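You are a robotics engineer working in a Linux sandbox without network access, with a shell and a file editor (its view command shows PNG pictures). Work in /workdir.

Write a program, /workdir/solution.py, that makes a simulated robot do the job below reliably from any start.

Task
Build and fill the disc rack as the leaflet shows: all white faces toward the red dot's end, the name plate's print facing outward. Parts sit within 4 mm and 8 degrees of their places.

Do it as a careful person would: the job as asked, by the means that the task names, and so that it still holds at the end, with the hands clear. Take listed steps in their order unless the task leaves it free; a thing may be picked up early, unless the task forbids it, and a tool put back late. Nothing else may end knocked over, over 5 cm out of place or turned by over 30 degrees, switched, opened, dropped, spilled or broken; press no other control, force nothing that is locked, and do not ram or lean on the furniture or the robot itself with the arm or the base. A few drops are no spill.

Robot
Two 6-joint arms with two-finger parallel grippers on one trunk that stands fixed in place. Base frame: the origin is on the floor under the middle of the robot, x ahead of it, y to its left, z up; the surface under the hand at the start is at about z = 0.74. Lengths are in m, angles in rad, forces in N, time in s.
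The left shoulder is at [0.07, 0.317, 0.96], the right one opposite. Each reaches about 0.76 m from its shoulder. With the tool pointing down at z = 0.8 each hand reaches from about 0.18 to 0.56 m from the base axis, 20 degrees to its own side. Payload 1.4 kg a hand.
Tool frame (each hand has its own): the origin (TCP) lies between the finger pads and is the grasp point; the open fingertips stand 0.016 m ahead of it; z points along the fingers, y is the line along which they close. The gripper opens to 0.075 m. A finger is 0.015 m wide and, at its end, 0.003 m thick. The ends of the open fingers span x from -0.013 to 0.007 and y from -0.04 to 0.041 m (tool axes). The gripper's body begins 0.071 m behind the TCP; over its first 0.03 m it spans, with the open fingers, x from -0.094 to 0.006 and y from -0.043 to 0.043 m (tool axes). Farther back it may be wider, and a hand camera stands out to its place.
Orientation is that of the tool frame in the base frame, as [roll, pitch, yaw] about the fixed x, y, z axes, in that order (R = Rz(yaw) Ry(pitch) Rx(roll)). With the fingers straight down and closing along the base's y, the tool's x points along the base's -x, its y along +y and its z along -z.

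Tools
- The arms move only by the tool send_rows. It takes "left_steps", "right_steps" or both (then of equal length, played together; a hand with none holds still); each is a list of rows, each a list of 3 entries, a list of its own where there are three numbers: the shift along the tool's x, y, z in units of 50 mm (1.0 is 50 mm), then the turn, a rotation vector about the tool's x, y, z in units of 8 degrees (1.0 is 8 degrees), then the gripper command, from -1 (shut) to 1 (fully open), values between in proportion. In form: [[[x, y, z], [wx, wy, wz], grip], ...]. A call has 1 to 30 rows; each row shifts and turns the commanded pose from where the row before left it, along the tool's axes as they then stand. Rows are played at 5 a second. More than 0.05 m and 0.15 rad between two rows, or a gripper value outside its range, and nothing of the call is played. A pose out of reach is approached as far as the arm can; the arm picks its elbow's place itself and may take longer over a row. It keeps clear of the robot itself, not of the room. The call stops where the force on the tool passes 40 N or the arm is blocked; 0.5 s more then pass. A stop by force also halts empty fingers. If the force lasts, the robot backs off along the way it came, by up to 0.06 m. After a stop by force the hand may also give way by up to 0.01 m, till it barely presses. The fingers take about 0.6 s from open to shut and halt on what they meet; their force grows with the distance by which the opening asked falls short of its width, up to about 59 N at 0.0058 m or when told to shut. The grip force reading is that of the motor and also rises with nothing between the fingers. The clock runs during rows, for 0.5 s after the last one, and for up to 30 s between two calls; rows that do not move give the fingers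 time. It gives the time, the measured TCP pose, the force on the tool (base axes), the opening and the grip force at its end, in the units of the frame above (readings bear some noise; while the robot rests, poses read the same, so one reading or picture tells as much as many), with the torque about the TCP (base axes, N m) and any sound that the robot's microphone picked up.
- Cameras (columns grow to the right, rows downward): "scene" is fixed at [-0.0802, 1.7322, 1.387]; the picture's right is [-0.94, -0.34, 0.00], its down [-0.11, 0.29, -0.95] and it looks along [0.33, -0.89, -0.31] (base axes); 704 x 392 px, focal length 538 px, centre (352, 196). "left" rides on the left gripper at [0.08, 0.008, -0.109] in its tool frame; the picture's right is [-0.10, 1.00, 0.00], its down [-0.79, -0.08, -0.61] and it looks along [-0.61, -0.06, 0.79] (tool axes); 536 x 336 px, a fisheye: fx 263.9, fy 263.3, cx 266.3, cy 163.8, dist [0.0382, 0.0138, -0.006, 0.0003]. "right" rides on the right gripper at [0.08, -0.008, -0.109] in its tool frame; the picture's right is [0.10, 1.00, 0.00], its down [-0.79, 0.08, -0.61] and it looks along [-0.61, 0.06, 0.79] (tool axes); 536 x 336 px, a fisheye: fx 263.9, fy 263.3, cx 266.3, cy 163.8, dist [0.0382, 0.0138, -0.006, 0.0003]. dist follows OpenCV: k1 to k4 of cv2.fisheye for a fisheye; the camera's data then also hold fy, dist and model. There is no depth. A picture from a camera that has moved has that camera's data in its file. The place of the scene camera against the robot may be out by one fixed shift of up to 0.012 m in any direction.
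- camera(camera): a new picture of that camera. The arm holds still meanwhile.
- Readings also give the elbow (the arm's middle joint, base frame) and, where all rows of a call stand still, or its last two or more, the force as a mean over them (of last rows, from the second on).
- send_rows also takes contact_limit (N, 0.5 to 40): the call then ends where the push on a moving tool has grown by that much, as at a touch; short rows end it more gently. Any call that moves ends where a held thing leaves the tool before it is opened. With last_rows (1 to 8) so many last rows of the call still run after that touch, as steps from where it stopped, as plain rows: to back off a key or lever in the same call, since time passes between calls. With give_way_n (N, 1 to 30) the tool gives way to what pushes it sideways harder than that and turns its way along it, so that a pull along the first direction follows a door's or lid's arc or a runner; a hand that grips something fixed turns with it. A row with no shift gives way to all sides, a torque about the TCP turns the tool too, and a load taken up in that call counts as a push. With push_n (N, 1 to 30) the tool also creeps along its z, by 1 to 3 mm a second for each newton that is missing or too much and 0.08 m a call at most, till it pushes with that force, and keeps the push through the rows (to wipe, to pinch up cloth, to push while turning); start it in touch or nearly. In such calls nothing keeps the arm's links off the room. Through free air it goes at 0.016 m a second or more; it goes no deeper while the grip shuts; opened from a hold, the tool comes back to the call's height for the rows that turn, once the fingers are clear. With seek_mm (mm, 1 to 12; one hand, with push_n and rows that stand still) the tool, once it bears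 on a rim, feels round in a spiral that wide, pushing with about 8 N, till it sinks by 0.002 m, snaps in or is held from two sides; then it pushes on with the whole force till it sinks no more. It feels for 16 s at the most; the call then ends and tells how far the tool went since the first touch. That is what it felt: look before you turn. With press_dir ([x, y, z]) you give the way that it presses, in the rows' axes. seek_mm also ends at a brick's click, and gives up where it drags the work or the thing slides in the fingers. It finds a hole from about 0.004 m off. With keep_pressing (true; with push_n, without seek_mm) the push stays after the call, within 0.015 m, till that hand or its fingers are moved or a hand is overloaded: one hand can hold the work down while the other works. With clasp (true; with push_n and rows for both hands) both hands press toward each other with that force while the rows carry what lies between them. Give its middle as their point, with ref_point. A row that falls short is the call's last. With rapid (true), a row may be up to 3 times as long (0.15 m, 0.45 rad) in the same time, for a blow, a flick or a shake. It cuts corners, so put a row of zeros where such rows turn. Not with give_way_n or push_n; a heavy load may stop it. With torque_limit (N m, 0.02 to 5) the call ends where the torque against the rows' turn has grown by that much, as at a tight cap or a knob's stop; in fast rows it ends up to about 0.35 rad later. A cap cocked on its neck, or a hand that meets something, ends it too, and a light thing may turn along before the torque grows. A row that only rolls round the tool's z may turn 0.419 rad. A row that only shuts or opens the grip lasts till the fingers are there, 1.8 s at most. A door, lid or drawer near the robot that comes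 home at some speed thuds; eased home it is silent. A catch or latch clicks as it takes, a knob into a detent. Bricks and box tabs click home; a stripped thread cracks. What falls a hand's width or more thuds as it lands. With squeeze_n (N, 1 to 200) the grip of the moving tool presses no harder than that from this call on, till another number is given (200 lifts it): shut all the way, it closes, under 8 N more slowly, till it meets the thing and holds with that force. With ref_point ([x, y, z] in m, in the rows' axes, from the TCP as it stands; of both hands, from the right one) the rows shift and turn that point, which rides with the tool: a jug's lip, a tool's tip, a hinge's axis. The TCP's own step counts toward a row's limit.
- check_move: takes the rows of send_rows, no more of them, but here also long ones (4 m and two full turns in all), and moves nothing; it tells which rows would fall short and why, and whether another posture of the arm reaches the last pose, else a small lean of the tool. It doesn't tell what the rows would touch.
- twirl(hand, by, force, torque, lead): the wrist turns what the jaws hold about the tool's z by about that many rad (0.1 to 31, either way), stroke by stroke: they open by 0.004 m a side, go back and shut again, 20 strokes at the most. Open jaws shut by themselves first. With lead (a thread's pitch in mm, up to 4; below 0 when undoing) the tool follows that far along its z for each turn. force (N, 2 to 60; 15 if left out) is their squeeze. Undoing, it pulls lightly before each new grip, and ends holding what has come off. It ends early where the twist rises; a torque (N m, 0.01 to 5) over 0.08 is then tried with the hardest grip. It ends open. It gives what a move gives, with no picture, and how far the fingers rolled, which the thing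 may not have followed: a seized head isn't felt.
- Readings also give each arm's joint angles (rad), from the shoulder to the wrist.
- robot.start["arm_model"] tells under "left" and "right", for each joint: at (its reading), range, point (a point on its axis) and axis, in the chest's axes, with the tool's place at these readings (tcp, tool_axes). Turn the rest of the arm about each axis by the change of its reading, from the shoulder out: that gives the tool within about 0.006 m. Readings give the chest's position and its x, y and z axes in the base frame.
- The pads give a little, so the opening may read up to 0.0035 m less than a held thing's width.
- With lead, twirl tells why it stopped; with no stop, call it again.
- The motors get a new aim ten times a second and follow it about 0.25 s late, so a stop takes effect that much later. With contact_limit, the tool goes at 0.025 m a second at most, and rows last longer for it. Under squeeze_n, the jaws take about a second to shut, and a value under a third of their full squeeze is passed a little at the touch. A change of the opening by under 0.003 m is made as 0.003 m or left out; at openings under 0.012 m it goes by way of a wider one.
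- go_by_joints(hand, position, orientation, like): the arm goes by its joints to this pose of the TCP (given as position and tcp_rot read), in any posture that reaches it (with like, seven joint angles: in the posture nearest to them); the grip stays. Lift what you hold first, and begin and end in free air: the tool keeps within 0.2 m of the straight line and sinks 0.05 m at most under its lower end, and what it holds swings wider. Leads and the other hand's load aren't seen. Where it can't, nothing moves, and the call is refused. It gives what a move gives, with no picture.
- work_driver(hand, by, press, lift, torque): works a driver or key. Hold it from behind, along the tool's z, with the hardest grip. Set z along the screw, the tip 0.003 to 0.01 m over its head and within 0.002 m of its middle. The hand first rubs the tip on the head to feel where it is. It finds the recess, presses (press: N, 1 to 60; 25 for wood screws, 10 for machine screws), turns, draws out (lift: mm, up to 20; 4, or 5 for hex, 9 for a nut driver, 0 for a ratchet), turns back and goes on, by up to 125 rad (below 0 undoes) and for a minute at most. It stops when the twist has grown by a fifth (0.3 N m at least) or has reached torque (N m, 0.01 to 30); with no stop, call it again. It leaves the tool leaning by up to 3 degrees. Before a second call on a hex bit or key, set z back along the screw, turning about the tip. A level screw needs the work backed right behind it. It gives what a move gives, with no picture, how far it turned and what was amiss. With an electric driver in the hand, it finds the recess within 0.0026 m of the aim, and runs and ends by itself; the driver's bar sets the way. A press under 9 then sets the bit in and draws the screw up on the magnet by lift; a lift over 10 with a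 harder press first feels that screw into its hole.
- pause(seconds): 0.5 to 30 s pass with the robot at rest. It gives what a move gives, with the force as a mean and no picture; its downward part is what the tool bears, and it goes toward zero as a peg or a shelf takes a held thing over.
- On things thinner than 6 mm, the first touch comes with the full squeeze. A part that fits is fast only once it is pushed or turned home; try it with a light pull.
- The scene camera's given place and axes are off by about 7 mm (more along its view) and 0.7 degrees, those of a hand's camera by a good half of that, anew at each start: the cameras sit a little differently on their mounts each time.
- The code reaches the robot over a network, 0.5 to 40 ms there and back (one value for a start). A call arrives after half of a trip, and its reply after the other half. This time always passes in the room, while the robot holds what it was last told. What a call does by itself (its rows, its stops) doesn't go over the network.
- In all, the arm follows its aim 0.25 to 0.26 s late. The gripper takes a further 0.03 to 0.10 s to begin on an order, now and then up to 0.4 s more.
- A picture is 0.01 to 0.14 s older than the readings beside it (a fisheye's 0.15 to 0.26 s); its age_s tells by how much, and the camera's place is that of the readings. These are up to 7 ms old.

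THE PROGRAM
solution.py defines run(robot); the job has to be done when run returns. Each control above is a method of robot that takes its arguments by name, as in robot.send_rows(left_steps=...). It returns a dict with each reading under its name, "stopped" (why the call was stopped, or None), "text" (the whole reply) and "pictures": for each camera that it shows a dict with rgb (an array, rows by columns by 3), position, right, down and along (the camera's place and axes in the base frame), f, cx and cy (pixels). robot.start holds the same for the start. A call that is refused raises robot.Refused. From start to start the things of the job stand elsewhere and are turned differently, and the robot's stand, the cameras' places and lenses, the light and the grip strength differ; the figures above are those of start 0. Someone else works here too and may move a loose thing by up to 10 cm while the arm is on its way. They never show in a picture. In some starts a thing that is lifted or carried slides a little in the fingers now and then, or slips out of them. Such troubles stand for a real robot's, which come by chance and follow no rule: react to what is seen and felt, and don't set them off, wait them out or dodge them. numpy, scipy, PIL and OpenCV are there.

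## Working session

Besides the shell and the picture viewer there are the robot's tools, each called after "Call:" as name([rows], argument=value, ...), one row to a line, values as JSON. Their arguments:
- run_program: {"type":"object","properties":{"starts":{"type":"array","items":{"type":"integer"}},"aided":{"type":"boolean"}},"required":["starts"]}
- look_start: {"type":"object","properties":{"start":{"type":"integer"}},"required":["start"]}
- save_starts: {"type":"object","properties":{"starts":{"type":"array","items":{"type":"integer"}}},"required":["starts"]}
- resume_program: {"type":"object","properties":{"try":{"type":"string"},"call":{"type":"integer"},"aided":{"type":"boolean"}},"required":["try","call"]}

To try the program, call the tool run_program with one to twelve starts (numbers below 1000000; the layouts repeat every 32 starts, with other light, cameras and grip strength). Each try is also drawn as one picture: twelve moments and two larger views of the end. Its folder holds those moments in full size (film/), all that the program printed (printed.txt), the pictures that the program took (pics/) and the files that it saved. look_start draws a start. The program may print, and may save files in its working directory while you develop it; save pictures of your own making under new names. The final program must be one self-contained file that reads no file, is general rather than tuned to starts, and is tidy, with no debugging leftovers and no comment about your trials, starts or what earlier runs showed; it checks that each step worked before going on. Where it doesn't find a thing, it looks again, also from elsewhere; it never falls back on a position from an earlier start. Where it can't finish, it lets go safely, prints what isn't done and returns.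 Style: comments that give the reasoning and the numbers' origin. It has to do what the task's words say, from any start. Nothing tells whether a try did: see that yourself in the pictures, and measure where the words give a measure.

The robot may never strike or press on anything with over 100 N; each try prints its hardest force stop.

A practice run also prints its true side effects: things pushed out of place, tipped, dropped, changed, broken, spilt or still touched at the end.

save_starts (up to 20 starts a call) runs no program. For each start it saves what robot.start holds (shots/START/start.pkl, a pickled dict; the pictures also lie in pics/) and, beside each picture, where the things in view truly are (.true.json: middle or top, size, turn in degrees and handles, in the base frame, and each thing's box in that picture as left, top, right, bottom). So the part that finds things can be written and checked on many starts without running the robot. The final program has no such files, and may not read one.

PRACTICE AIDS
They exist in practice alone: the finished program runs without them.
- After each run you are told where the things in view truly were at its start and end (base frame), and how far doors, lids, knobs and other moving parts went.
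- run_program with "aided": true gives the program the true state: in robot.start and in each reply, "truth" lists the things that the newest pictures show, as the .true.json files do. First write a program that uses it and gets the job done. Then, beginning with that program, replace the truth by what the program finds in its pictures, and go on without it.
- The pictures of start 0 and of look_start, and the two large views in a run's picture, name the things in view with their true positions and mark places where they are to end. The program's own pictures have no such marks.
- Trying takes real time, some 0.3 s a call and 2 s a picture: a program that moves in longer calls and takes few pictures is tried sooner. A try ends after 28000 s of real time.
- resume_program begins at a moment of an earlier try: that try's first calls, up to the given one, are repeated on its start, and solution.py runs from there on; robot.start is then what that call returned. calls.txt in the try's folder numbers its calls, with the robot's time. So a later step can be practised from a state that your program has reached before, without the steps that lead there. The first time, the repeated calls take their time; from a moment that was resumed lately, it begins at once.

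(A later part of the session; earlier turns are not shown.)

View /workdir/v/m.png

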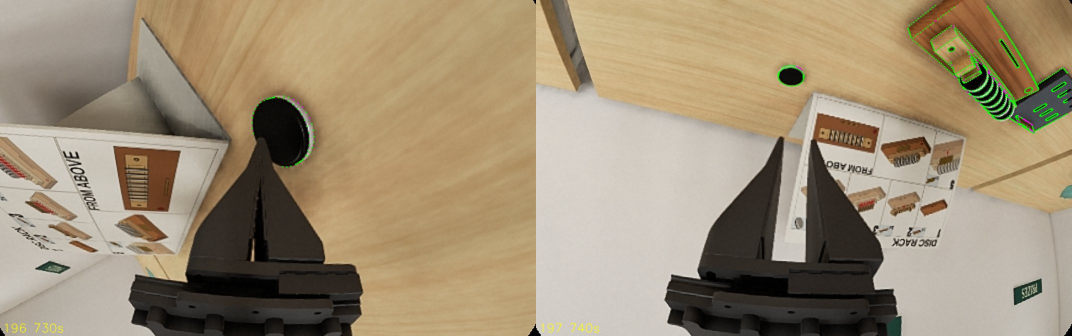

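```bash
cd /workdir && wc -l src/*.py && cat src/60_job.py
```

```text
  137 src/10_geometry.py
  286 src/20_shapes.py
  118 src/30_belief.py
  285 src/40_vision.py
   88 src/45_parts.py
  191 src/50_arm.py
  148 src/55_plan.py
  496 src/60_job.py
   41 src/90_dev.py
 1790 total
# ---------------------------------------------------------------------------------------------
# The job
# ---------------------------------------------------------------------------------------------

# Spots whose pictures together cover all of the bench that the arms reach, the middle first.
LOOKOUTS = np.array([(0.42, 0.3), (0.42, -0.12), (0.24, -0.08), (0.24, 0.22), (0.62, -0.08),
                     (0.42, 0.55), (0.62, 0.22), (0.4, -0.38), (0.42, 0.06), (0.22, 0.46),
                     (0.22, -0.35), (0.62, -0.35), (0.62, 0.5)])

# The ways into a socket. Each stage has the depth (mm) that proves it, and its stations: height
# over the mouth (mm), shift toward the end wall (mm), share of the tilt.
STRAIGHT_IN = [(3.5, [(2,), (1,), (0,), (-1.5,), (-3,), (-5,), (-7,), (-9.5,)])]
# A slab has half a millimetre of play all round, which is all that the arm achieves in one
# direction. So it dips one corner in, slides it to the end wall, and rights itself against that.
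CORNER_FIRST = [(2.6, [(1, -3, 1), (-0.5, -3, 1), (-2, -3, 1), (-4.3, -3, 1)]),
                (3.5, [(-4.3, 0, 1), (-4.3, 3, 1), (-4.3, 5, 1), (-4.5, 5, 0.8), (-5, 5, 0.6),
                       (-6, 5, 0.4), (-7, 4, 0.2), (-8, 2, 0), (-8, 0, 0)])]


def in_fingers(held, slide_mm):
    """The doubt about a part in the fingers. The pads fix it across them; between them it can
    slide, mostly down and out of the hand, and turn."""
    closing, out = np.eye(3)[abs(held[1:3, :3]).argmax(1)]
    return doubt(np.where(closing, 0.2, np.where(out, slide_mm, 0.5)), np.where(closing, 1.5 * slide_mm, 0.4))


class Job:
    def __init__(self, robot):
        self.belief = belief = Belief()
        self.arms = self.left, self.right = Arm(robot, belief, "left"), Arm(robot, belief, "right")
        Body(belief, "shelf", Shelf()).put(None, shift())
        self.plinth = Body(belief, "plinth", Plinth())
        self.holder = Body(belief, "holder", Holder())
        self.full_rack = Body(belief, "full rack", FullRack())
        self.rail, self.plate = make_rail(belief), make_plate(belief)
        self.dividers = [make_divider(belief, k + 1) for k in range(7)]
        self.discs = [make_disc(belief, k + 1) for k in range(8)]
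        self.to_do = [self.rail, *self.dividers, *self.discs, self.plate]
        self.things = [self.plinth, self.holder, *self.to_do]
        for part, home in zip(self.dividers + [self.plate], DIVIDER_HOMES + [PLATE_HOME]):
            home = shift(*np.array(home) * MM) @ turn(-Z * np.pi / 2 * (part is self.plate))
            part.sockets.append((self.holder, home))
            part.put(self.holder, home, doubt((0.4, 0.4, 0.1), 1))
        for arm in self.arms:
            arm.view(robot.start["pictures"][arm.name]).fit([arm.hand])

    # -- finding things

    def nearer_arm(self, spot):
        return min(self.arms, key=lambda arm: length(spot - arm.base[:2]))

    def building_arm(self):
        """The arm that has the dividers on its side."""
        return self.nearer_arm((self.holder.world() if self.holder.known() else self.holder.last_seen)[:2, 3])

    def park(self, arm):
        goal = hand_at(arm.base + (0.24, 0.1 * arm.side, 0), 20 * DEG * arm.side)
        if apart(arm.world(), goal) > 0.03:
            arm.travel(goal)

    def make_room(self, arm):
        self.park(self.right if arm is self.left else self.left)

    def overlook(self, spot, pitches=PITCHES):
        """Take stock from a picture of this spot of the bench, from 0.32 m up. The spot lies 18
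        degrees off the fingers' direction, in the part of the picture that the hand leaves free."""
        arm = self.nearer_arm(spot)
        way = spot - arm.base[:2]
        tools = []
        for pitch in pitches:
            tool = hand_at(0 * Z, bearing(way), pitch)
            eye = np.r_[spot - unit(way) * 0.32 * np.tan(pitch + 18 * DEG), TABLE + 0.32]
            tools.append(shift(*eye - (tool @ arm.camera.state)[:3, 3]) @ tool)
        self.make_room(arm)
        arm.travel(max(tools, key=lambda tool: min(arm.slack(tool), 0.03)), None if arm.load() else 0.015)
        arm.move(rest=1)
        view = arm.view()
        if not arm.load():
            view.fit([arm.hand])
        self.take_stock(view)
        return view

    def take_stock(self, view):
        """Check the known things against the picture, and look for the others, large ones first."""
        for thing in self.things:
            if thing.known() and thing.parent is None:
                thing.may_have_slid(1, 0.3)
                if not view.fit(thing.family(), need=0.55) and view.overlooks(thing):
                    thing.lose()
                    NOTE("GONE", thing.name)
            if thing.state is None and thing not in self.discs:
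                sockets = [socket for socket in thing.sockets if socket[0].known()]
                view.recognise(thing, view.sightings(thing.shape), sockets)
        lost = [disc for disc in self.discs if disc.state is None]
        lost = [disc for disc in lost if not (self.rail.known() and view.recognise(disc, [], disc.sockets))]
        for place in view.sightings(Disc) if lost else []:
            if lost and view.recognise(lost[0], [place]):
                lost.pop(0)
        view.chart()
        NOTE("stock", len(lost), "discs lost")

    def find(self, *wanted):
        """Look over the bench till these things are known, first where they were last seen."""
        spots = list(LOOKOUTS)
        for body in wanted:
            if not body.known() and body.root().last_seen is not None:
                last = body.root().last_seen[:2, 3]
                spots = [last] + sorted(LOOKOUTS, key=lambda spot: length(spot - last))
        while missing := [body.name for body in wanted if not body.known()]:
            if not spots:
                raise Setback("no picture shows the " + ", ".join(missing))
            self.overlook(spots.pop(0))

    def sight(self, arm, body):
        """Take a picture, and from it the place of this thing. If the picture fits badly, the
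        thing may have been nudged; if that doesn't explain it, the thing counts as lost."""
        view, root = arm.view(), body.root()
        if root.parent:
            seen = view.fit([root], need=0.45)  # the other hand hides much of it
        else:
            before = self.belief.save()
            root.may_have_slid(0.7, 0.2)
            seen, at_rest = view.fit(root.family(), need=0.6), self.belief.save()
            if seen < 0.8:
                self.belief.restore(before)
                root.may_have_slid(8, 3)
                if view.fit(root.family(), need=max(0.62, seen + 0.1)):
                    NOTE("SHIFTED", root.name)
                    return view
                self.belief.restore(at_rest)
            if not seen:
                root.lose()
        if not seen:
            raise Setback(f"the {root.name} is not where it was")
        return view

    def check_grip(self, view, part):
        """Find the part in the fingers. It has slid only if that fits clearly better."""
        before = self.belief.save()
        part.put(part.parent, part.gripped, in_fingers(part.gripped, 0.5))
        firm, as_gripped = view.fit([part], need=0.1), self.belief.save()
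        self.belief.restore(before)
        part.put(part.parent, part.gripped, in_fingers(part.gripped, 3))
        if firm < 0.72 and view.fit([part], need=max(0.6, firm + 0.18)):
            NOTE("SLID", part.name, inverse(part.gripped) @ part.state)
            part.gripped = part.state
        else:
            self.belief.restore(as_gripped)

    # -- handling

    def aim(self, arm, body, place, within):
        """Bring the tool, or the part that it holds, to a place in the body's frame, by sight."""
        def goal():
            return body.world() @ place @ inverse(arm.load().state if arm.load() else shift())

        for _ in range(4):
            if length((goal() - arm.world())[:3, 3]) > 0.08:
                arm.travel(goal())
            arm.settle(goal(), 0.8 * within)
            view = self.sight(arm, body)
            if arm.load():
                self.check_grip(view, arm.load())
            NOTE("aim", body.name, inverse(arm.world()) @ goal())
            miss = apart(arm.world(), goal())
            if miss < within:
                return
        if miss > 3 * within:
            raise Setback(f"the {arm.name} hand stays {miss / MM:.0f} mm off its aim at the {body.name}")

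    def close_on(self, arm, part, guise, grip):
        """Shut the fingers on the part; guise is the frame in it to which the grip refers.
        The pads give, so the opening may read up to 3.5 mm under the part's width."""
        arm.move(opening=0, rest=2)
        felt = arm.opening
        if not max(grip.width - 4 * MM, grip.width / 3) < felt < grip.width + 2 * MM:
            arm.move(opening=grip.opening, rest=2)
            if felt < grip.width / 3 and part.parent not in self.arms:
                part.lose()
            raise Setback(f"the fingers shut to {felt / MM:.0f} mm at the {part.name}")
        # The pads square the part up; what the hand missed in their plane stays.
        miss = inverse(arm.world()) @ part.world() @ guise @ grip.tool
        part.grip = grip
        part.gripped = shift(miss[0, 3], 0, miss[2, 3]) @ turn(Y * turn_of(miss)) @ inverse(grip.tool)
        part.put(arm, part.gripped, in_fingers(part.gripped, 0.5))

    def take(self, part, pick):
        """Come down on the part in stages, grip it and lift it. The last 3 mm go in one step,
        since fingertips that touch the bench can't be corrected sideways."""
        arm, grip = pick.arm, pick.grip
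        if part.parent is arm:
            return
        guise, up = inverse(part.world()) @ pick.frame, part.world()[2, :3]
        self.make_room(arm)
        arm.travel(shift(z=0.05) @ pick.frame @ grip.tool, grip.opening)
        play = max(1 * MM, (grip.opening - grip.width) / 4)
        for height, within in ((50 * MM, 15 * MM), (18 * MM, play), (3 * MM, 1.5 * MM)):
            self.aim(arm, part, shift(*up * height) @ guise @ grip.tool, within)
        arm.move(part.world() @ guise @ grip.tool)
        self.close_on(arm, part, guise, grip)
        arm.rise(0.04)

    def hand_over(self, part, pick, put):
        """One hand holds the part out, and the other takes it by its faces."""
        giver, taker, tool = pick.arm, put.arm, put.grip.tool
        self.make_room(giver)
        giver.travel(meeting(pick, put) @ pick.grip.tool)
        giver.move()
        self.check_grip(giver.view(), part)
        NOTE("given", part.state @ pick.grip.tool)
        # The arms' errors add up, so the taker keeps wide of the giver till it has seen the part.
        outside = shift(*0.035 * pick.grip.tool[:3, 2]) @ tool @ shift(z=-0.045)
        taker.travel(part.world() @ outside, put.grip.opening)
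        for place, within in ((outside, 15 * MM), (tool @ shift(z=-0.028), 4 * MM), (tool, 1.5 * MM)):
            self.aim(taker, part, place, within)
        self.close_on(taker, part, shift(), put.grip)
        giver.move(opening=pick.grip.opening, rest=1)
        giver.move(shift(*0.04 * taker.world()[:3, 2]) @ giver.world() @ shift(z=-0.04), stride=0.02)

    def insert(self, arm, parent, seat, depth):
        """Lower the held part into its seat, which is this deep. The joints are soft, so a part
        that lands on the rim presses with a few newtons only. It sticks there, the next picture
        shows that it has not sunk, and it is lifted and aimed anew."""
        part = arm.load()
        tool = seat @ inverse(part.state)
        across = abs(tool[:3, 1]).round()
        along = np.cross(Z, across)
        along *= np.sign(along @ tool[:3, 0])  # toward the camera, which has to see the corner
        corner, tilt, stages = seat[:3, 3], 0.0, STRAIGHT_IN
        if isinstance(part.shape, Slab):
            _, width, height = part.shape.size
            corner = corner + along * width / 2 - Z * height / 2
            tilt, stages = 6.5 * MM / width, CORNER_FIRST

        def station(height_mm, wallward_mm=0.0, tilted=0.0):
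            return (shift(*corner + Z * depth + (Z * height_mm + along * wallward_mm) * MM + lead)
                    @ turn(np.cross(Z, along) * tilt * tilted) @ shift(*-corner) @ seat)

        def lower(places, stride=0.035):
            """Gives where the corner has got to, from its place at the mouth."""
            arm.move(*(parent.world() @ place @ inverse(part.state) for place in places), stride=stride, rest=1)
            self.belief.loosen(arm.slots[6:12], 2.4 * JOINT_PLAY)  # a touch bends the arm
            view = arm.view()
            seen = view.fit(parent.root().family())
            view.fit([part], need=0.1)
            got = apply(inverse(parent.world()) @ part.world() @ inverse(seat), corner) - corner - Z * depth
            NOTE({4: "A", 8: "A", 9: "B", 1: "C" if stride < .01 else "R"}[len(places)], part.name, np.array([got @ across, -got @ along, got[2]]) / MM, turn_of(inverse(seat) @ inverse(parent.world()) @ part.world()) / DEG, arm.force, seen)
            return got

        lead = np.zeros(3)
        above = shift(z=0.033) @ station(*stages[0][1][0])
        self.make_room(arm)
        arm.travel(parent.world() @ above @ inverse(part.state))
        self.aim(arm, parent, above, 6 * MM)
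        for attempt in range(10):
            self.aim(arm, parent, shift(z=2 * MM) @ station(*stages[0][1][0]), 1.3 * MM)
            unbent = self.belief.save()
            for proof_mm, rows in stages:
                got = lower([station(*row) for row in rows])
                if -got[2] < proof_mm * MM and rows is stages[0][1] and abs(got @ across) < 0.5 * MM:
                    got = lower([station(*rows[-1])])  # well aimed, so the arm may only be lagging
                if -got[2] < proof_mm * MM:
                    break
            else:
                # A part that is 10 mm in falls home when let go; pulled out, it could lift the rail.
                for enough in (depth - 2.5 * MM, depth - 2.5 * MM, min(depth - 2.5 * MM, 10 * MM)):
                    got = lower([seat], stride=0.004)
                    if -got[2] > enough:
                        return
            self.belief.restore(unbent)
            arm.rise(0.016 - got[2])
            # Aim a little against the last miss. Stray more each time, in case the sight is off.
            stray = 0.1 * MM * attempt * (np.cos(2.4 * attempt) * across + np.sin(2.4 * attempt) * along)
            lead = stray - 0.3 * np.clip(got @ across, -1.5 * MM, 1.5 * MM) * across
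        raise Setback(f"the {part.name} does not go in")

    def let_go(self, arm, parent, place, deviations):
        """Open no wider than the neighbours in the rack allow, and draw the hand up."""
        part = arm.load()
        part.put(parent, place, deviations)
        arm.move(opening=min(arm.opening + 6.5 * MM, part.grip.opening), rest=1)
        arm.rise(0.035)

    def set_down(self, arm, suits=lambda place: True):
        """Put the held part on a free place of the bench that suits."""
        part = arm.load()
        place = next(filter(suits, free_places(part, arm, part.grip)), None)
        if place is None:
            for spot in LOOKOUTS[:4]:
                self.overlook(spot)
            raise Setback(f"no free place is known for the {part.name}")
        goal = place @ inverse(part.state)
        self.make_room(arm)
        arm.travel(shift(z=0.04) @ goal)
        arm.settle(shift(z=0.015) @ goal, 3 * MM)
        arm.move(shift(z=-1 * MM) @ goal, stride=0.005)
        self.let_go(arm, None, part.world(), doubt(2, 1))

    def drag(self, disc):
        """Draw a disc that no grip reaches toward the open bench, with shut fingers on its top.
        With the wrist rolled the camera is out of the way, and the hand can lie flatter."""
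        touches = [Grip(tool @ shift(*FINGERTIP) @ turn(Z * roll) @ shift(*-FINGERTIP), 0, 0, abs(pitch - 35 * DEG))
                   for pitch, tool in flat_tools(6 * MM, Z, 2 * MM, np.arange(20, 66, 5) * DEG)
                   for roll in (0, -np.pi / 2, np.pi / 2)]
        frames = [(0, disc.world() @ symmetry) for symmetry in disc.symmetries]
        picks = holds(disc, product(self.arms, touches), frames, spread=True)
        if not picks:
            raise Setback(f"the {disc.name} is out of reach")
        arm, tool, into = picks[0].arm, picks[0].frame @ picks[0].grip.tool, inverse(disc.world())
        self.make_room(arm)
        arm.travel(shift(z=0.05) @ tool, opening=0)
        for height, within in ((40 * MM, 15 * MM), (8 * MM, 4 * MM)):
            self.aim(arm, disc, into @ shift(z=height) @ tool, within)

        def merit(stroke):
            way = [shift(*stroke * share) @ disc.world() for share in (0.3, 0.6, 1)]
            return 2 * min(room_on_way(disc, way), 0.02) - length(way[-1][:2, 3] - EASY_SPOT)

        # Aimed 9 mm too low, the stretched arm presses with about 5 N.
        stroke, pressed = max(0.05 * spokes(16), key=merit), shift(z=-9 * MM) @ disc.world() @ into @ tool
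        arm.move(pressed, shift(*stroke) @ pressed, stride=0.006)
        NOTE("dragged", stroke, arm.force, (inverse(shift(*stroke) @ pressed) @ arm.world()))
        arm.rise(0.04)
        disc.lose()

    def tow(self, arm):
        """With the seated rail still in hand, slide the rack nearer if it stands far out."""
        here = self.plinth.world()
        way = towing(self.plinth, arm)
        if way:
            NOTE("PULL", (inverse(here) @ way[-1])[:2, 3])
            tools = [frame @ inverse(here) @ arm.world() for frame in way]
            arm.move(*tools, stride=0.007)
            arm.move(tools[-1], rest=1)
            self.plinth.state = way[-1]
            self.plinth.may_have_slid(4, 2)

    def back_off(self):
        """After a setback, draw the empty hands back and lift the loaded ones."""
        for arm in sorted(self.arms, key=lambda arm: bool(arm.load())):
            if arm.clearance([arm.world()], arm.opening, load=arm.load())[0] < 0.02:
                if arm.load():
                    arm.rise(0.04)
                else:
                    arm.move(arm.world() @ shift(z=-0.04), stride=0.015)

    # -- the leaflet's steps

    def picks(self, part, place=None):
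        """The ways to take the part from where it is, or from this place."""
        if place is None and part.parent in self.arms:
            return [SimpleNamespace(arm=part.parent, grip=part.grip, cost=0)]
        place = part.world() if place is None else place
        leans = (0, -6, 6, -12, 12) if part is self.plate and place[2, 2] > 0.9 else (0,)  # its slot is wide
        frames = [(abs(lean) / 12, place @ symmetry @ turn(Y * lean * DEG))
                  for symmetry in part.symmetries for lean in leans]
        return holds(part, product(self.arms, part.grips), frames, spread=True)

    def relay(self, part, suits):
        """Bring the part to a place on the bench that suits. True once it is there."""
        self.find(part)
        picks = self.picks(part)
        if picks:
            NOTE("RELAY", part.name, picks[0].arm.name, picks[0].cost)
            self.take(part, picks[0])
            self.set_down(picks[0].arm, suits)
        elif part in self.discs:
            NOTE("DRAG", part.name, part.world()[:2, 3])
            self.drag(part)
        else:
            raise Setback(f"the {part.name} is out of reach")
        return bool(picks)

    def clear_site(self):
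        """Move the discs that lie where the rack is to be towed, or that it would shut in."""
        def pick_costs():
            return np.array([min([pick.cost for pick in self.picks(disc)], default=9) for disc in discs])

        discs = [disc for disc in self.discs if disc.known()]
        way = towing(self.plinth, self.building_arm(), [self.rail, *discs])
        self.full_rack.put(None, way[-1] if way else self.plinth.world())
        later = pick_costs()
        self.full_rack.lose()
        for disc, harder in zip(discs, later - pick_costs()):
            if harder > 0.4 or swept(self.plinth, way, disc.world()):
                self.persist(self.relay, disc, lambda place: not swept(self.plinth, way, place))

    def read_plate(self):
        """Look at the name plate aslant, to see on which side the print is."""
        self.find(self.plate)
        view = self.overlook(self.plate.world()[:2, 3], PITCHES[PITCHES > 12 * DEG])
        NOTE("INK", *(view.ink(self.plate) if self.plate.known() else ()))
        if self.plate.known() and not view.confirms(self.plate):
            self.plate.state = self.plate.state @ turn(Z * np.pi)
        return self.plate.known()

    def advance(self, part, parent, seat, depth):
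        """Put the part in, or bring it to a place from which that can be done. True once it is in."""
        self.find(parent, part)
        if part.parent is parent:
            return True
        ways = product(self.arms, [grip for grip in part.grips if abs(grip.tool[0, 1]) > 0.9])
        frames = [(0, parent.world() @ seat @ symmetry) for symmetry in part.symmetries]
        puts = holds(part, ways, frames, spread=False, headroom=depth + 0.03)
        if not puts:
            raise Setback(f"the place of the {part.name} is out of reach")
        if part.parent is None:  # rather move it first than put it in with an awkward hand
            puts = [put for put in puts if put.cost < puts[0].cost + 0.7]
        pair = best_pair(part, self.picks(part), puts)
        if not pair:
            self.relay(part, lambda place: best_pair(
                part, [pick for pick in self.picks(part, place) if pick.cost < 1], puts))
            return False
        pick, put = pair
        NOTE("PLAN", part.name, pick.arm.name, pick.cost, put.arm.name, put.cost, part.grips.index(pick.grip), part.grips.index(put.grip))
        arm, guise = put.arm, inverse(parent.world()) @ put.frame
        self.take(part, pick)
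        if arm is not pick.arm:
            self.hand_over(part, pick, put)
        self.insert(arm, parent, guise, depth)
        if part is self.rail and arm is self.building_arm():
            self.tow(arm)
        self.let_go(arm, parent, seat, doubt(0.4, 0.2 if part is self.rail else 0.7))
        arm.move()
        view = self.sight(arm, parent)
        NOTE("SEATED", part.name, view.support([part]))
        if view.support([part]) < 0.4:
            part.lose()
            raise Setback(f"the {part.name} does not show in its place")
        return True

    def persist(self, step, *arguments):
        """Repeat a step till it is done. It begins each time from what is known by then."""
        setback = None
        for _ in range(12):
            try:
                if setback:
                    print(f"Trying again, as {setback}.")
                    self.back_off()
                if step(*arguments):
                    return
                setback = None
            except Setback as new:
                NOTE("SETBACK", str(new))
                setback = new
                for arm in self.arms:
                    arm.failures.append(arm.world())
        raise setback or Setback("moving the parts about leads nowhere")

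    def install(self, part, parent, seat, depth):
        part.sockets.append((parent, seat))
        self.persist(self.advance, part, parent, seat, depth)
        self.to_do.remove(part)
        for arm in self.arms:
            arm.failures.clear()

    def build(self):
        self.find(self.plinth, self.holder, self.rail)
        try:
            self.find(*self.things)
            self.clear_site()
        except Setback as setback:
            print(f"Beginning, though {setback}.")  # each step looks again for what it needs
            self.persist(self.clear_hands)
        self.install(self.rail, self.plinth, RAIL_SEAT, depth=14 * MM)
        for divider, x in zip(self.dividers, POCKETS):
            self.install(divider, self.rail, shift(x * MM, 0, 27 * MM), depth=18 * MM)
        for x in GAPS:
            # Near discs first, as they are in the way to the far ones. The half turn brings the
            # white face (+x) round to the red dot (-x).
            disc = min((disc for disc in self.discs if disc in self.to_do),
                       key=lambda disc: length(disc.world()[:2, 3]) if disc.known() else np.inf)
            self.install(disc, self.rail, shift(x * MM, 0, 41 * MM) @ turn(Z * np.pi), depth=29 * MM)
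        self.persist(self.read_plate)
        self.install(self.plate, self.plinth, PLATE_SEAT, depth=9 * MM)

    def clear_hands(self):
        """Put down what is still held, and bring both hands up and away."""
        self.back_off()
        for arm in self.arms:
            if arm.load():
                self.set_down(arm)
        for arm in self.arms:
            self.park(arm)
        return True


def run(robot):
    job = Job(robot)
    for work in (job.build, lambda: job.persist(job.clear_hands)):
        try:
            work()
        except Setback as setback:
            print(f"Giving up, as {setback}.")
    if job.to_do:
        print("Not put in: " + ", ".join(part.name for part in job.to_do) + ".")
```

```bash
cd /workdir && cat src/50_arm.py
```

```text
# ---------------------------------------------------------------------------------------------
# Moving
# ---------------------------------------------------------------------------------------------

WIDEST = 0.075  # the gripper's full opening
# How the true joints differ from their readings, as fitted to pictures of a thing at rest:
# a fixed offset, a play that is new after every move, and a sag of the wrist under the hand's
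# weight (rad for each metre of lever).
JOINT_OFFSET = np.array([0.8, 0.8, 0.8, 1.5, 1.5, 2.5]) * DEG
JOINT_PLAY = np.array([0.15, 0.15, 0.15, 0.2, 0.2, 0.25]) * DEG
WRIST_SAG = 0.16


class Arm:
    """One arm with its hand and camera. All poses that it takes and gives are true ones, as far
    as they are known; its state is the offsets, the play and the sag."""

    def __init__(self, robot, belief, name):
        self.robot, self.name = robot, name
        self.side = 1 if name == "left" else -1
        self.base = np.array([0.06, 0.3 * self.side, 0.96])
        self.state = np.r_[np.zeros(12), WRIST_SAG]
        belief.enrol(self, np.r_[JOINT_OFFSET, JOINT_PLAY, 0.04])
        # The mean of the mounts that the robot reports; its description gives the scatter.
        right, along = np.array([[-0.0983, 0.9952, 0.001], [-0.6093, -0.0606, 0.7906]])
        right, along = right * (self.side, 1, self.side), along * (1, self.side, 1)
        axes = Rotation.from_matrix(np.c_[right, np.cross(along, right), along]).as_matrix()
        self.camera = Body(belief, name + " camera", Shape())
        self.camera.put(self, pose(axes, (0.08, 0.0078 * self.side, -0.1097)), doubt(4, 0.3))
        self.hand = Body(belief, name + " hand", None)
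        self.hand.put(self, shift())
        self.joints, self.strain = np.zeros(6), np.zeros(3)
        self.failures = []  # the poses in which a step failed
        self.read(robot.start)
        self.asked_opening = self.opening

    def read(self, reply):
        self.reading = pose(Rotation.from_euler("xyz", reply[self.name + "_tcp_rot"]).as_matrix(),
                            reply[self.name + "_position"])
        joints = joints_for(self.base, self.reading)
        self.renew_play(kept=np.exp(-abs(joints - self.joints) / (5 * DEG)))
        self.joints = joints
        self.opening = reply[self.name + "_opening"]
        self.force = np.array(reply[self.name + "_force"])
        self.hand.shape = Hand(self.opening)

    def renew_play(self, kept):
        self.state = self.state * np.r_[np.ones(6), np.ones(6) * kept, 1]
        self.belief.loosen(self.slots[6:12], JOINT_PLAY * np.sqrt(1 - kept ** 2), kept)

    def correct(self, step):
        self.state = self.state + step

    @staticmethod
    def lever(joints):
        """How far out from the wrist's pitch joint the hand's weight hangs."""
        return np.sin(joints[1:4].sum()) * (WRIST + 0.06 * np.cos(joints[4]))

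    def errors(self, joints):
        return self.state[:6] + self.state[6:12] + np.eye(6)[3] * self.state[12] * self.lever(joints)

    def frames(self):
        return chain(self.base, self.joints + self.errors(self.joints))

    def world(self):
        return self.frames()[-1]

    def twists(self):
        frames = np.array(self.frames()[:6])
        axes = np.einsum("nij,nj->ni", frames[:, :3, :3], JOINT_AXES)
        joints = np.c_[np.cross(frames[:, :3, 3], axes), axes].T
        twists = np.zeros((6, len(self.belief.covariance)))
        twists[:, self.slots] = np.c_[joints, joints, joints[:, 3] * self.lever(self.joints)]
        return twists

    def load(self):
        """The part in the fingers, if any."""
        held = [body for body in self.belief.bodies() if body.parent is self]
        return next((body for body in held if body not in (self.camera, self.hand)), None)

    def view(self, picture=None):
        self.renew_play(kept=0.8)
        self.belief.loosen(self.slots[:6], 0.03 * DEG)  # the error model is not exact
        return View(self.camera, picture or self.robot.camera(camera=self.name)["pictures"][self.name])

    # -- what the arm can do

    def slack(self, tool):
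        """How far the joint that is nearest to its limit stays from it; below 0 out of reach."""
        joints = joints_for(self.base, tool)
        joints = joints - self.errors(joints)
        return min((joints - JOINT_MIN).min(), (JOINT_MAX - joints).min())

    def posture(self, tool):
        """The true joint angles that come nearest to this pose."""
        joints = joints_for(self.base, tool, bent=JOINT_MIN[2] + self.errors(self.joints)[2])
        return np.clip(joints, JOINT_MIN + self.errors(joints), JOINT_MAX + self.errors(joints))

    def clearance(self, tools, opening, ignore=(), load=None):
        """The least room that the hand has to spare in these poses. It needs 1 mm at the
        fingertips, which are aimed by sight, and 10 mm from the casing on."""
        points = Hand(opening).points
        margins = np.interp(points[:, 2], (-0.06, 0.01), (10 * MM, 1 * MM))
        if load:
            points = np.vstack([points, apply(load.state, load.shape.points)])
            margins = np.r_[margins, np.zeros(len(load.shape.points))]
        points = np.array([apply(tool, points) for tool in tools])
        gaps = self.belief.gaps(points, ignore=[self.hand, self.load(), *ignore])
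        return (np.minimum(gaps, points[..., 2] - TABLE) - margins).min(1)

    # -- moves

    def send(self, rows):
        grip = min(2 * self.asked_opening / WIDEST - 1, 1.0)
        rows = [[list(row[:3, 3] / 0.05), list(turn_of(row) / (8 * DEG)), grip] for row in rows]
        for first in range(0, len(rows), 30):
            try:
                reply = self.robot.send_rows(**{self.name + "_steps": rows[first:first + 30]})
            except self.robot.Refused as refusal:
                raise Setback(f"a move was refused ({refusal})") from refusal
            for member in self.belief.members:
                if isinstance(member, Arm):
                    member.read(reply)
            if reply["stopped"]:
                break
        return reply

    def move(self, *goals, stride=0.035, opening=None, rest=0):
        """Go straight through the goals. The rows are reckoned from where the arm is read to be,
        while they act on what it was last told, so each move also makes up for the last one's lag.
        Against a hindrance these lags would add up to a hard push. So their sum, the strain, is
        cut back to the 6 mm that the joints' friction can call for."""
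        if opening is not None:
            self.asked_opening = opening
        excess = self.strain * max(0, 1 - 6 * MM / (length(self.strain) + 1e-9))
        start, last, rows = self.reading, shift(*excess) @ self.reading, []
        for goal in goals or [self.world()]:
            joints = self.posture(goal)
            aim = chain(self.base, joints - self.errors(joints))[-1]
            way = inverse(last) @ aim
            count = 1 + int(max(length(way[:3, 3]) / stride, length(turn_of(way)) / 0.145))
            stations = [blend(last, aim, k / count) for k in range(count + 1)]
            rows += [inverse(a) @ b for a, b in zip(stations, stations[1:])]
            last = aim
        stopped = self.send(rows + [shift()] * rest)["stopped"]
        # The lag after a long way is the arm's sag, not strain. A stop leaves none of either.
        kept = 0.0 if stopped else np.exp(-(length((self.reading - start)[:3, 3]) / 0.05) ** 2)
        self.strain = kept * (self.strain - excess + (last - self.reading)[:3, 3])
        held = [body for body in self.belief.bodies() if isinstance(body.parent, Arm)]
        for part in held:
            if isinstance(part, Part) and part.parent.opening < part.grip.width / 3:
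                part.lose()
                part.fallen = True
                raise Setback(f"the {part.name} has slipped out of the fingers")
        if stopped:
            raise Setback(stopped)

    def settle(self, goal, within):
        """Friction leaves the arm some millimetres off, so ask again for what is missing. The
        still rows let it come to rest for the next picture, which is 0.25 s old."""
        for _ in range(2):
            self.move(goal, stride=0.015, rest=1)
            if apart(self.world(), goal) < within:
                break

    def rise(self, height):
        self.move(shift(z=height) @ self.world(), stride=0.012)

    def route(self, goal):
        """Poses that lead to the goal: up, over by turning all joints evenly (which stays within
        their ranges), and down. It is the lowest one with 15 mm to spare, else the freest."""
        start, best = self.world(), (-np.inf, None)
        opening = max(self.opening, self.asked_opening)
        enough = min(0.015, *self.clearance([start, goal], opening, load=self.load())) - 1 * MM
        for lifts in sorted(product((0, 0.04, 0.09, 0.15), repeat=2), key=sum):
            first, last = (self.posture(shift(z=lift) @ end) for lift, end in zip(lifts, (start, goal)))
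            count = 1 + int(max(length(last - first) / 0.12, length((goal - start)[:3, 3]) / 0.03))
            poses = [chain(self.base, joints)[-1] for joints in np.linspace(first, last, count + 1)]
            room = self.clearance(poses, opening, load=self.load()).min()
            if room > best[0]:
                best = room, poses[lifts[0] == 0:] + [goal] * (lifts[1] > 0)
            if room >= enough:
                break
        return best[1]

    def travel(self, goal, opening=None):
        if opening is not None:
            self.asked_opening = opening
        self.move(*self.route(goal), stride=0.045, rest=1)
```

```bash
cd /workdir && cat src/10_geometry.py src/45_parts.py src/55_plan.py
```

```text
"""Build and fill the disc rack in the leaflet's order: rail, dividers, discs, name plate.

The parts fit with about a millimetre of play, while the arms' readings are out by several
millimetres and degrees. So every grasp and every insertion is aimed through the hand camera:
edge models of the parts are fitted to the picture, and one Kalman filter turns these fits into
the places of the parts and the errors of the arms. The last millimetre is found by touch.

Poses are 4 x 4 matrices. Lengths are in metres and angles in radians, unless written with MM
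or DEG. The parts' sizes were measured in hand camera pictures.
"""
from functools import cached_property
from itertools import product
from types import SimpleNamespace

import cv2
import numpy as np
from scipy.linalg import block_diag
from scipy.spatial import ConvexHull
from scipy.spatial.transform import Rotation

MM = 1e-3
DEG = np.pi / 180
TABLE = 0.74  # height of the bench, from the robot's description
FOCUS = 264  # pixels a radian in the hand cameras, likewise
X, Y, Z = np.eye(3)


class Setback(Exception):
    """A step did not work out; the text says what was seen or felt."""


# ---------------------------------------------------------------------------------------------
# Poses
# ---------------------------------------------------------------------------------------------

def pose(rotation, place):
    matrix = np.eye(4)
    matrix[:3, :3], matrix[:3, 3] = rotation, place
    return matrix


def shift(x=0.0, y=0.0, z=0.0):
    return pose(np.eye(3), (x, y, z))


def turn(vector):
    return pose(cv2.Rodrigues(np.asarray(vector, float))[0], 0)


def turn_of(frame):
    return Rotation.from_matrix(frame[:3, :3]).as_rotvec()


def inverse(frame):
    return pose(frame[:3, :3].T, -frame[:3, :3].T @ frame[:3, 3])


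def apply(frame, points):
    return np.asarray(points) @ frame[:3, :3].T + frame[:3, 3]


def length(vectors):
    return np.linalg.norm(vectors, axis=-1)


def unit(vector):
    return vector / length(vector)


def bearing(vector):
    return np.arctan2(vector[1], vector[0])


def blend(start, end, share):
    """The pose that lies this share of the straight way from start to end."""
    step = inverse(start) @ end
    return start @ shift(*step[:3, 3] * share) @ turn(turn_of(step) * share)


# The middle of the fingertips' end faces in the tool frame (robot's description; the faces
# span x from -2 to 7 mm, and from there a heel slopes back at 45 degrees).
FINGERTIP = np.array([2.5, 0, 16]) * MM


def hand_at(tip, yaw=0.0, pitch=0.0, lean=0.0):
    """The tool pose with the fingertips at tip. Without angles the fingers point down and close
    along y; pitch swings them toward +x about the closing line, lean tilts that line."""
    return (shift(*tip) @ turn(Z * yaw) @ turn(X * lean) @ turn(Y * (np.pi - pitch))
            @ shift(*-FINGERTIP))


def apart(tool, other):
    """How far the fingertips of two tool poses are apart, as one length. The way in which they
    close counts fully, as it needs to be the most exact; a degree counts as a millimetre."""
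    step = inverse(tool @ shift(*FINGERTIP)) @ other @ shift(*FINGERTIP)
    return max(length(step[:3, 3] * (0.6, 1, 0.5)), length(turn_of(step)) * MM / DEG)


# ---------------------------------------------------------------------------------------------
# Kinematics, with the link lengths and joint ranges of robot.start["arm_model"]
# ---------------------------------------------------------------------------------------------

SHOULDER, UPPER_ARM, FOREARM, WRIST = 0.02, 0.264, 0.2523, 0.074
WRIST_TO_TOOL = shift(0.044, 0, 0.1663)
JOINT_AXES = np.array([Z, Y, Y, Y, X, Z])
# The elbow is counted from the stretched arm, and kept 0.2 rad bent: beyond that it gains only
# 3 mm of reach and loses control of it.
JOINT_MIN = np.array([-2.58, -1.535, 0.2, -1.295, -1.535, -2.059])
JOINT_MAX = np.array([2.58, 2.059, 2.814, 1.775, 1.535, 2.059])
LINKS = [shift(), shift(SHOULDER), shift(z=UPPER_ARM), shift(z=FOREARM), shift(z=WRIST), shift()]


def chain(base, joints):
    """The frames of the six joints, and last that of the tool."""
    frames = [shift(*base)]
    for link, axis, angle in zip(LINKS, JOINT_AXES, joints):
        frames.append(frames[-1] @ link @ turn(axis * angle))
    return frames[1:] + [frames[-1] @ WRIST_TO_TOOL]


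def joints_for(base, tool, bent=0.0):
    """The joint angles for a tool pose, whether in range or not. The elbow stays this far bent,
    and the arm then points at a pose that is too far."""
    wrist = (tool @ inverse(WRIST_TO_TOOL))[:3, 3] - base
    swing = bearing(wrist)
    local = turn(-Z * swing) @ tool
    slope = np.arctan2(local[0, 2], local[2, 2]) % (2 * np.pi)
    out = length(wrist[:2]) - SHOULDER - WRIST * np.sin(slope)
    up = wrist[2] - WRIST * np.cos(slope)
    cosine = (out ** 2 + up ** 2 - UPPER_ARM ** 2 - FOREARM ** 2) / (2 * UPPER_ARM * FOREARM)
    elbow = np.arccos(np.clip(cosine, -1, np.cos(bent)))
    shoulder = np.arctan2(out, up) - np.arctan2(FOREARM * np.sin(elbow),
                                                UPPER_ARM + FOREARM * np.cos(elbow))
    return np.array([swing, shoulder, elbow, slope - shoulder - elbow,
                     -np.arcsin(np.clip(local[1, 2], -1, 1)), np.arctan2(local[1, 0], local[1, 1])])


# ---------------------------------------------------------------------------------------------
# The parts and the ways to hold them. Costs are in units of a radian of awkward posture.
# ---------------------------------------------------------------------------------------------

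# The places in the plinth's frame, as the leaflet shows them: the rail on the pegs, and the name
# plate 9 mm deep in its slot with the print outward.
RAIL_SEAT = shift(0, 18 * MM, 28 * MM)
PLATE_SEAT = shift(0, -42 * MM, 34 * MM) @ turn(-Z * np.pi / 2)


class Grip:
    """The tool's pose in the part's frame, the part's width between the pads, and the opening
    with which the fingers come."""

    def __init__(self, tool, width, opening, cost):
        self.tool, self.width, self.opening, self.cost = tool, width, opening, cost


PITCHES = np.arange(-25, 51, 5) * DEG


def top_grips(size, bite, aside=0.0, pitches=PITCHES, cost=0.0):
    """By the faces, from the edge that is to be on top."""
    tip = Y * aside + Z * (size[2] / 2 - bite)
    return [Grip(hand_at(tip, yaw, pitch), size[0], size[0] + 19 * MM, cost + abs(pitch - 5 * DEG))
            for yaw in (-np.pi / 2, np.pi / 2) for pitch in pitches]


def flat_tools(height, ahead, back, pitches):
    """Pitches and tool poses for a part that lies on either face. The hand points along ahead
    and down; the lower corner of its fingertips is at this height and this far back from the middle."""
    return [(pitch, pose(np.c_[ahead, np.cross(up, ahead), up], 0)
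             @ hand_at((-back, 0, height + 4.5 * MM * np.sin(pitch)), 0, pitch))
            for up in (X, -X) for pitch in pitches]


def edge_grips(size, ahead, back):
    """Across a lying part, 1 mm over the bench. The hand leans back and so leaves the part ahead
    of it free for the other hand."""
    width = abs(np.cross(X, ahead)) @ size
    return [Grip(tool, width, width + 20 * MM, abs(pitch - 20 * DEG))
            for pitch, tool in flat_tools(1 * MM - size[0] / 2, ahead, back, np.arange(15, 46, 5) * DEG)]


class Part(Body):
    """A thing that is to be put in. Its symmetries are the turns that leave it as it is.
    While it is held, grip tells how, and gripped is its true pose in the hand."""

    def __init__(self, belief, name, shape, symmetries, grips):
        super().__init__(belief, name, shape)
        self.symmetries, self.grips = symmetries, grips
        self.grip = self.gripped = None


def make_rail(belief):
    """The fingers go into the two pockets beside the middle one, so they close along the rail and
    the camera sees both pegs. The more upright the hand, the farther back its heel must stay.
    Where only one end is in reach, its end stop serves to fetch the rail."""
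    grips = [Grip(turn(Z * np.pi / 2) @ hand_at(tip * MM, 0, pitch), 30 * MM, 34 * MM, abs(pitch - 12 * DEG))
             for pitch in PITCHES[2:]
             for tip in [X * max(-8, 8 * (pitch / (22 * DEG) - 1)) + Z * (10 if pitch >= 0 else 13)]]
    for stop in top_grips(np.array([8.6, 30, 2 * 47.6]) * MM, 16 * MM, cost=2):
        grips.append(Grip(shift(79 * MM) @ stop.tool, stop.width, stop.opening, stop.cost))
    return Part(belief, "rail", Rail(), [shift(), turn(Z * np.pi)], grips)


def make_divider(belief, number):
    shape = Slab((8, 30, 42), bevel=0.7)
    return Part(belief, f"divider no. {number}", shape, [turn(axis * np.pi) for axis in (0 * X, X, Y, Z)],
                top_grips(shape.size, 13 * MM) + edge_grips(shape.size, Z, 8 * MM))


def make_disc(belief, number):
    """A seated disc stands only 15 mm over the dividers; a slanting hand has to bite less deep."""
    grips = (top_grips(Disc.size, 13 * MM, pitches=[0]) + top_grips(Disc.size, 9 * MM, pitches=[0], cost=0.5)
             + edge_grips(Disc.size, Z, 0))
    return Part(belief, f"disc no. {number}", Disc(), [turn(X * spin * DEG) for spin in range(0, 360, 10)], grips)


def make_plate(belief):
    """The grips near the ends leave room for the other hand."""
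    shape = Plate()
    grips = top_grips(shape.size, 11 * MM)
    for end in (-1, 1):
        grips += top_grips(shape.size, 11 * MM, end * 25 * MM, cost=0.3) + edge_grips(shape.size, Y * end, 28 * MM)
    return Part(belief, "name plate", shape, [shift()], grips)


# ---------------------------------------------------------------------------------------------
# Planning
# ---------------------------------------------------------------------------------------------

EASY_SPOT = np.array([0.36, 0.0])  # both arms reach it in nearly any posture


def awkwardness(arm, tool, headroom):
    """The cost of a posture, or None if the arm can't work from 5 mm under it up to headroom."""
    if tool[2, 2] > -0.4 or arm.slack(shift(z=-5 * MM) @ tool) < 0:
        return None
    slack = min(arm.slack(tool), arm.slack(shift(z=headroom) @ tool))
    if slack < 0:
        return None
    # Joints near their limits cost most. With the wrist rolled, the fingers close along the arm,
    # where it is half as exact. And after a failure another way is worth a try.
    return (3 * max(0, 0.35 - slack) + 0.3 * np.arccos(-tool[2, 2])
            + 0.2 * abs(joints_for(arm.base, tool)[5])
            + sum(0.5 * np.exp(-(apart(tool, failure) / 0.03) ** 2) for failure in arm.failures))


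def holds(part, ways, frames, spread, headroom=0.04):
    """For each way (an arm and a grip), the best of the frames (a cost and a pose of the part) in
    which the hand has reach and room, cheapest first. Spread fingers need more room."""
    found = []
    ignore = [part] + [body for body in part.belief.bodies() if isinstance(body.shape, Hand)]
    for arm, grip in ways:
        options = [SimpleNamespace(arm=arm, grip=grip, frame=frame, cost=cost + grip.cost + more)
                   for cost, frame in frames
                   if (more := awkwardness(arm, frame @ grip.tool, headroom)) is not None]
        if options:
            tools = [shift(z=z) @ option.frame @ grip.tool for option in options for z in (0, headroom)]
            room = arm.clearance(tools, grip.opening if spread else grip.width + 5 * MM, ignore)
            options = [option for option, spare in zip(options, room.reshape(-1, 2)) if min(spare) > -2.5 * MM]
        for option in options:
            if abs(option.frame[2, 0]) > 0.5:  # the camera may lose a lying part behind the rack
                eye = (option.frame @ grip.tool @ arm.camera.state)[:3, 3]
                corners = apply(option.frame, part.shape.solids[0].corners * (0, 1, 1))
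                option.cost += 4 * (1 - part.belief.unhidden(corners, eye, ignore).mean())
        found += sorted(options, key=lambda option: option.cost)[:1]
    return sorted(found, key=lambda option: option.cost)


def meeting(pick, put):
    """A pose of the part in which the arm that picks it can hand it to the one that puts it in,
    or None. The two hands point down in a V."""
    given, taken = pick.grip.tool, put.grip.tool
    if Hand(pick.grip.width).gaps(apply(inverse(given) @ taken, Hand(put.grip.opening).points)).min() < 2 * MM:
        return None
    across, up = unit(given[:3, 2] - taken[:3, 2]), -unit(given[:3, 2] + taken[:3, 2])
    level = inverse(pose(np.c_[across, np.cross(up, across), up], 0))
    options = []
    for spot, yaw, tilt, roll in product(((0.32, 0, 0.88), (0.38, 0.04, 0.9), (0.3, 0.1, 0.88), (0.34, 0, 0.96)),
                                         range(-180, 180, 20), (-25, -10, 5), (-25, 0, 25)):
        place = (shift(*np.array(spot) * (1, pick.arm.side, 1)) @ turn(Z * yaw * DEG) @ turn(Y * tilt * DEG)
                 @ turn(X * roll * DEG) @ level)
        slack = pick.arm.slack(place @ given)
        if slack > 0.1:
            slack = min(slack, *(put.arm.slack(place @ taken @ shift(z=z)) for z in (0, -0.06)))
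        if slack > 0.1:
            options.append((spot[2] + 0.1 * abs(roll * DEG) - min(slack, 0.4), place))
    ignore = [pick.arm.load(), pick.arm.hand, put.arm.hand]
    for _, place in sorted(options, key=lambda option: option[0]):
        if all(way.arm.clearance([place @ way.grip.tool], 0.064, ignore)[0] > 0.015 for way in (pick, put)):
            return place
    return None


def best_pair(part, picks, puts):
    """The cheapest pick and put that share their grip or allow a hand-over, or None. The rail is
    too long to be swung about between the hands."""
    pairs = [(pick.cost + put.cost + 3 * (pick.arm is not put.arm), pick, put) for pick, put in product(picks, puts)]
    for _, pick, put in sorted(pairs, key=lambda pair: pair[0]):
        if pick.arm is put.arm:
            if pick.grip is put.grip:
                return pick, put
        elif not isinstance(part.shape, Rail) and meeting(pick, put) is not None:
            return pick, put
    return None


def room_on_way(body, frames, ignore=()):
    """The least gap between the body, in these poses, and the other things on the bench."""
    carried = [other for other in body.belief.bodies() if other.root().parent]
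    points = np.array([apply(frame, body.shape.points) for frame in frames])
    return body.belief.gaps(points, [*carried, *body.family(), *ignore]).min()


def resting(part, grip):
    """How a part in this grip can rest on the bench: on the side that points away from the hand,
    and rather on a face than on an edge."""
    level = min((shift(), turn(Y * np.pi / 2), turn(-Y * np.pi / 2)),
                key=lambda level: (level @ grip.tool)[2, 2] - 0.1 * abs(level[2, 0]))
    return shift(z=-apply(level, part.shape.points)[:, 2].min()) @ level


def free_places(part, arm, grip):
    """Poses in which the arm could put the part down on the open bench, the handiest first."""
    stance, bare = resting(part, grip), part.belief.bare
    spots = sorted(BENCH[12:26:2, 18:64:2].reshape(-1, 3), key=lambda spot: length(spot[:2] - EASY_SPOT))
    for spot, yaw in product(spots, [0] if isinstance(part.shape, Disc) else range(0, 360, 30)):
        # The yaw counts from the way in which the arm comes straight on.
        straight = bearing(spot - arm.base) - bearing(-(stance @ grip.tool)[:2, 0])
        place = shift(*spot) @ turn(Z * (straight + yaw * DEG)) @ stance
        rows, columns, _ = ((apply(place, part.shape.points) - BENCH[0, 0]) / CELL).round().astype(int).T
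        if (bare[rows, columns].all() and room_on_way(part, [place]) > 0.02
                and holds(part, [(arm, grip)], [(0, place)], spread=True)):
            yield place


def swept(plinth, way, place):
    """Whether the plinth, on this way, closes in on a disc at this place to under 14 mm."""
    gaps = plinth.shape.gaps(np.array([(inverse(frame) @ place)[:3, 3] for frame in [plinth.world(), *way]]))
    return gaps.min() < min(gaps[0] - 2 * MM, Disc.size[1] / 2 + 14 * MM)


def towing(plinth, arm, movable=()):
    """The poses of the best way on which to slide the rack toward the arm, first lengthwise and
    then crosswise. Up to 0.5 m from its foot the hand can stay nearly upright, where it is the
    most exact; under x = 0.4 its camera meets the shelf. Starting at all has to gain 2 cm of
    these, and so has each movable disc that must be cleared away."""
    here = plinth.world()
    sockets = np.vstack([PLATE_SEAT[:3, 3], apply(RAIL_SEAT, GAPS[:, None] * X * MM)])
    enough = min(room_on_way(plinth, [here], movable), 0.012) - 3 * MM

    def cost(step):
        ends = apply(here @ shift(*step), sockets)[:, :2]
        return (max(length(ends - arm.base[:2]).max(), 0.5) - min(ends[:, 0].min(), 0.4)
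                + 0.15 * abs(step).sum() + 0.02 * step.any())

    def possible(way):
        tools = [frame @ inverse(here) @ arm.world() for frame in way]
        return room_on_way(plinth, way, movable) > enough and (not arm.load() or (
            min(map(arm.slack, tools)) > 0 and arm.clearance(tools, arm.opening, [plinth]).min() > -2.5 * MM))

    least, best = cost(np.zeros(2)), []
    for step in sorted(np.array(list(product(range(-8, 9), range(-12, 13)))) * 0.02, key=cost):
        if cost(step) >= least:
            break
        way = [here @ shift(*leg) for start, end in ((0 * step, step * (1, 0)), (step * (1, 0), step))
               for leg in np.linspace(start, end, 1 + round(length(end - start) / 0.02))[1:]]
        total = cost(step) + 0.02 * sum(swept(plinth, way, thing.world()) for thing in movable
                                        if isinstance(thing.shape, Disc))
        if total < least and possible(way):
            least, best = total, way
    return best
```

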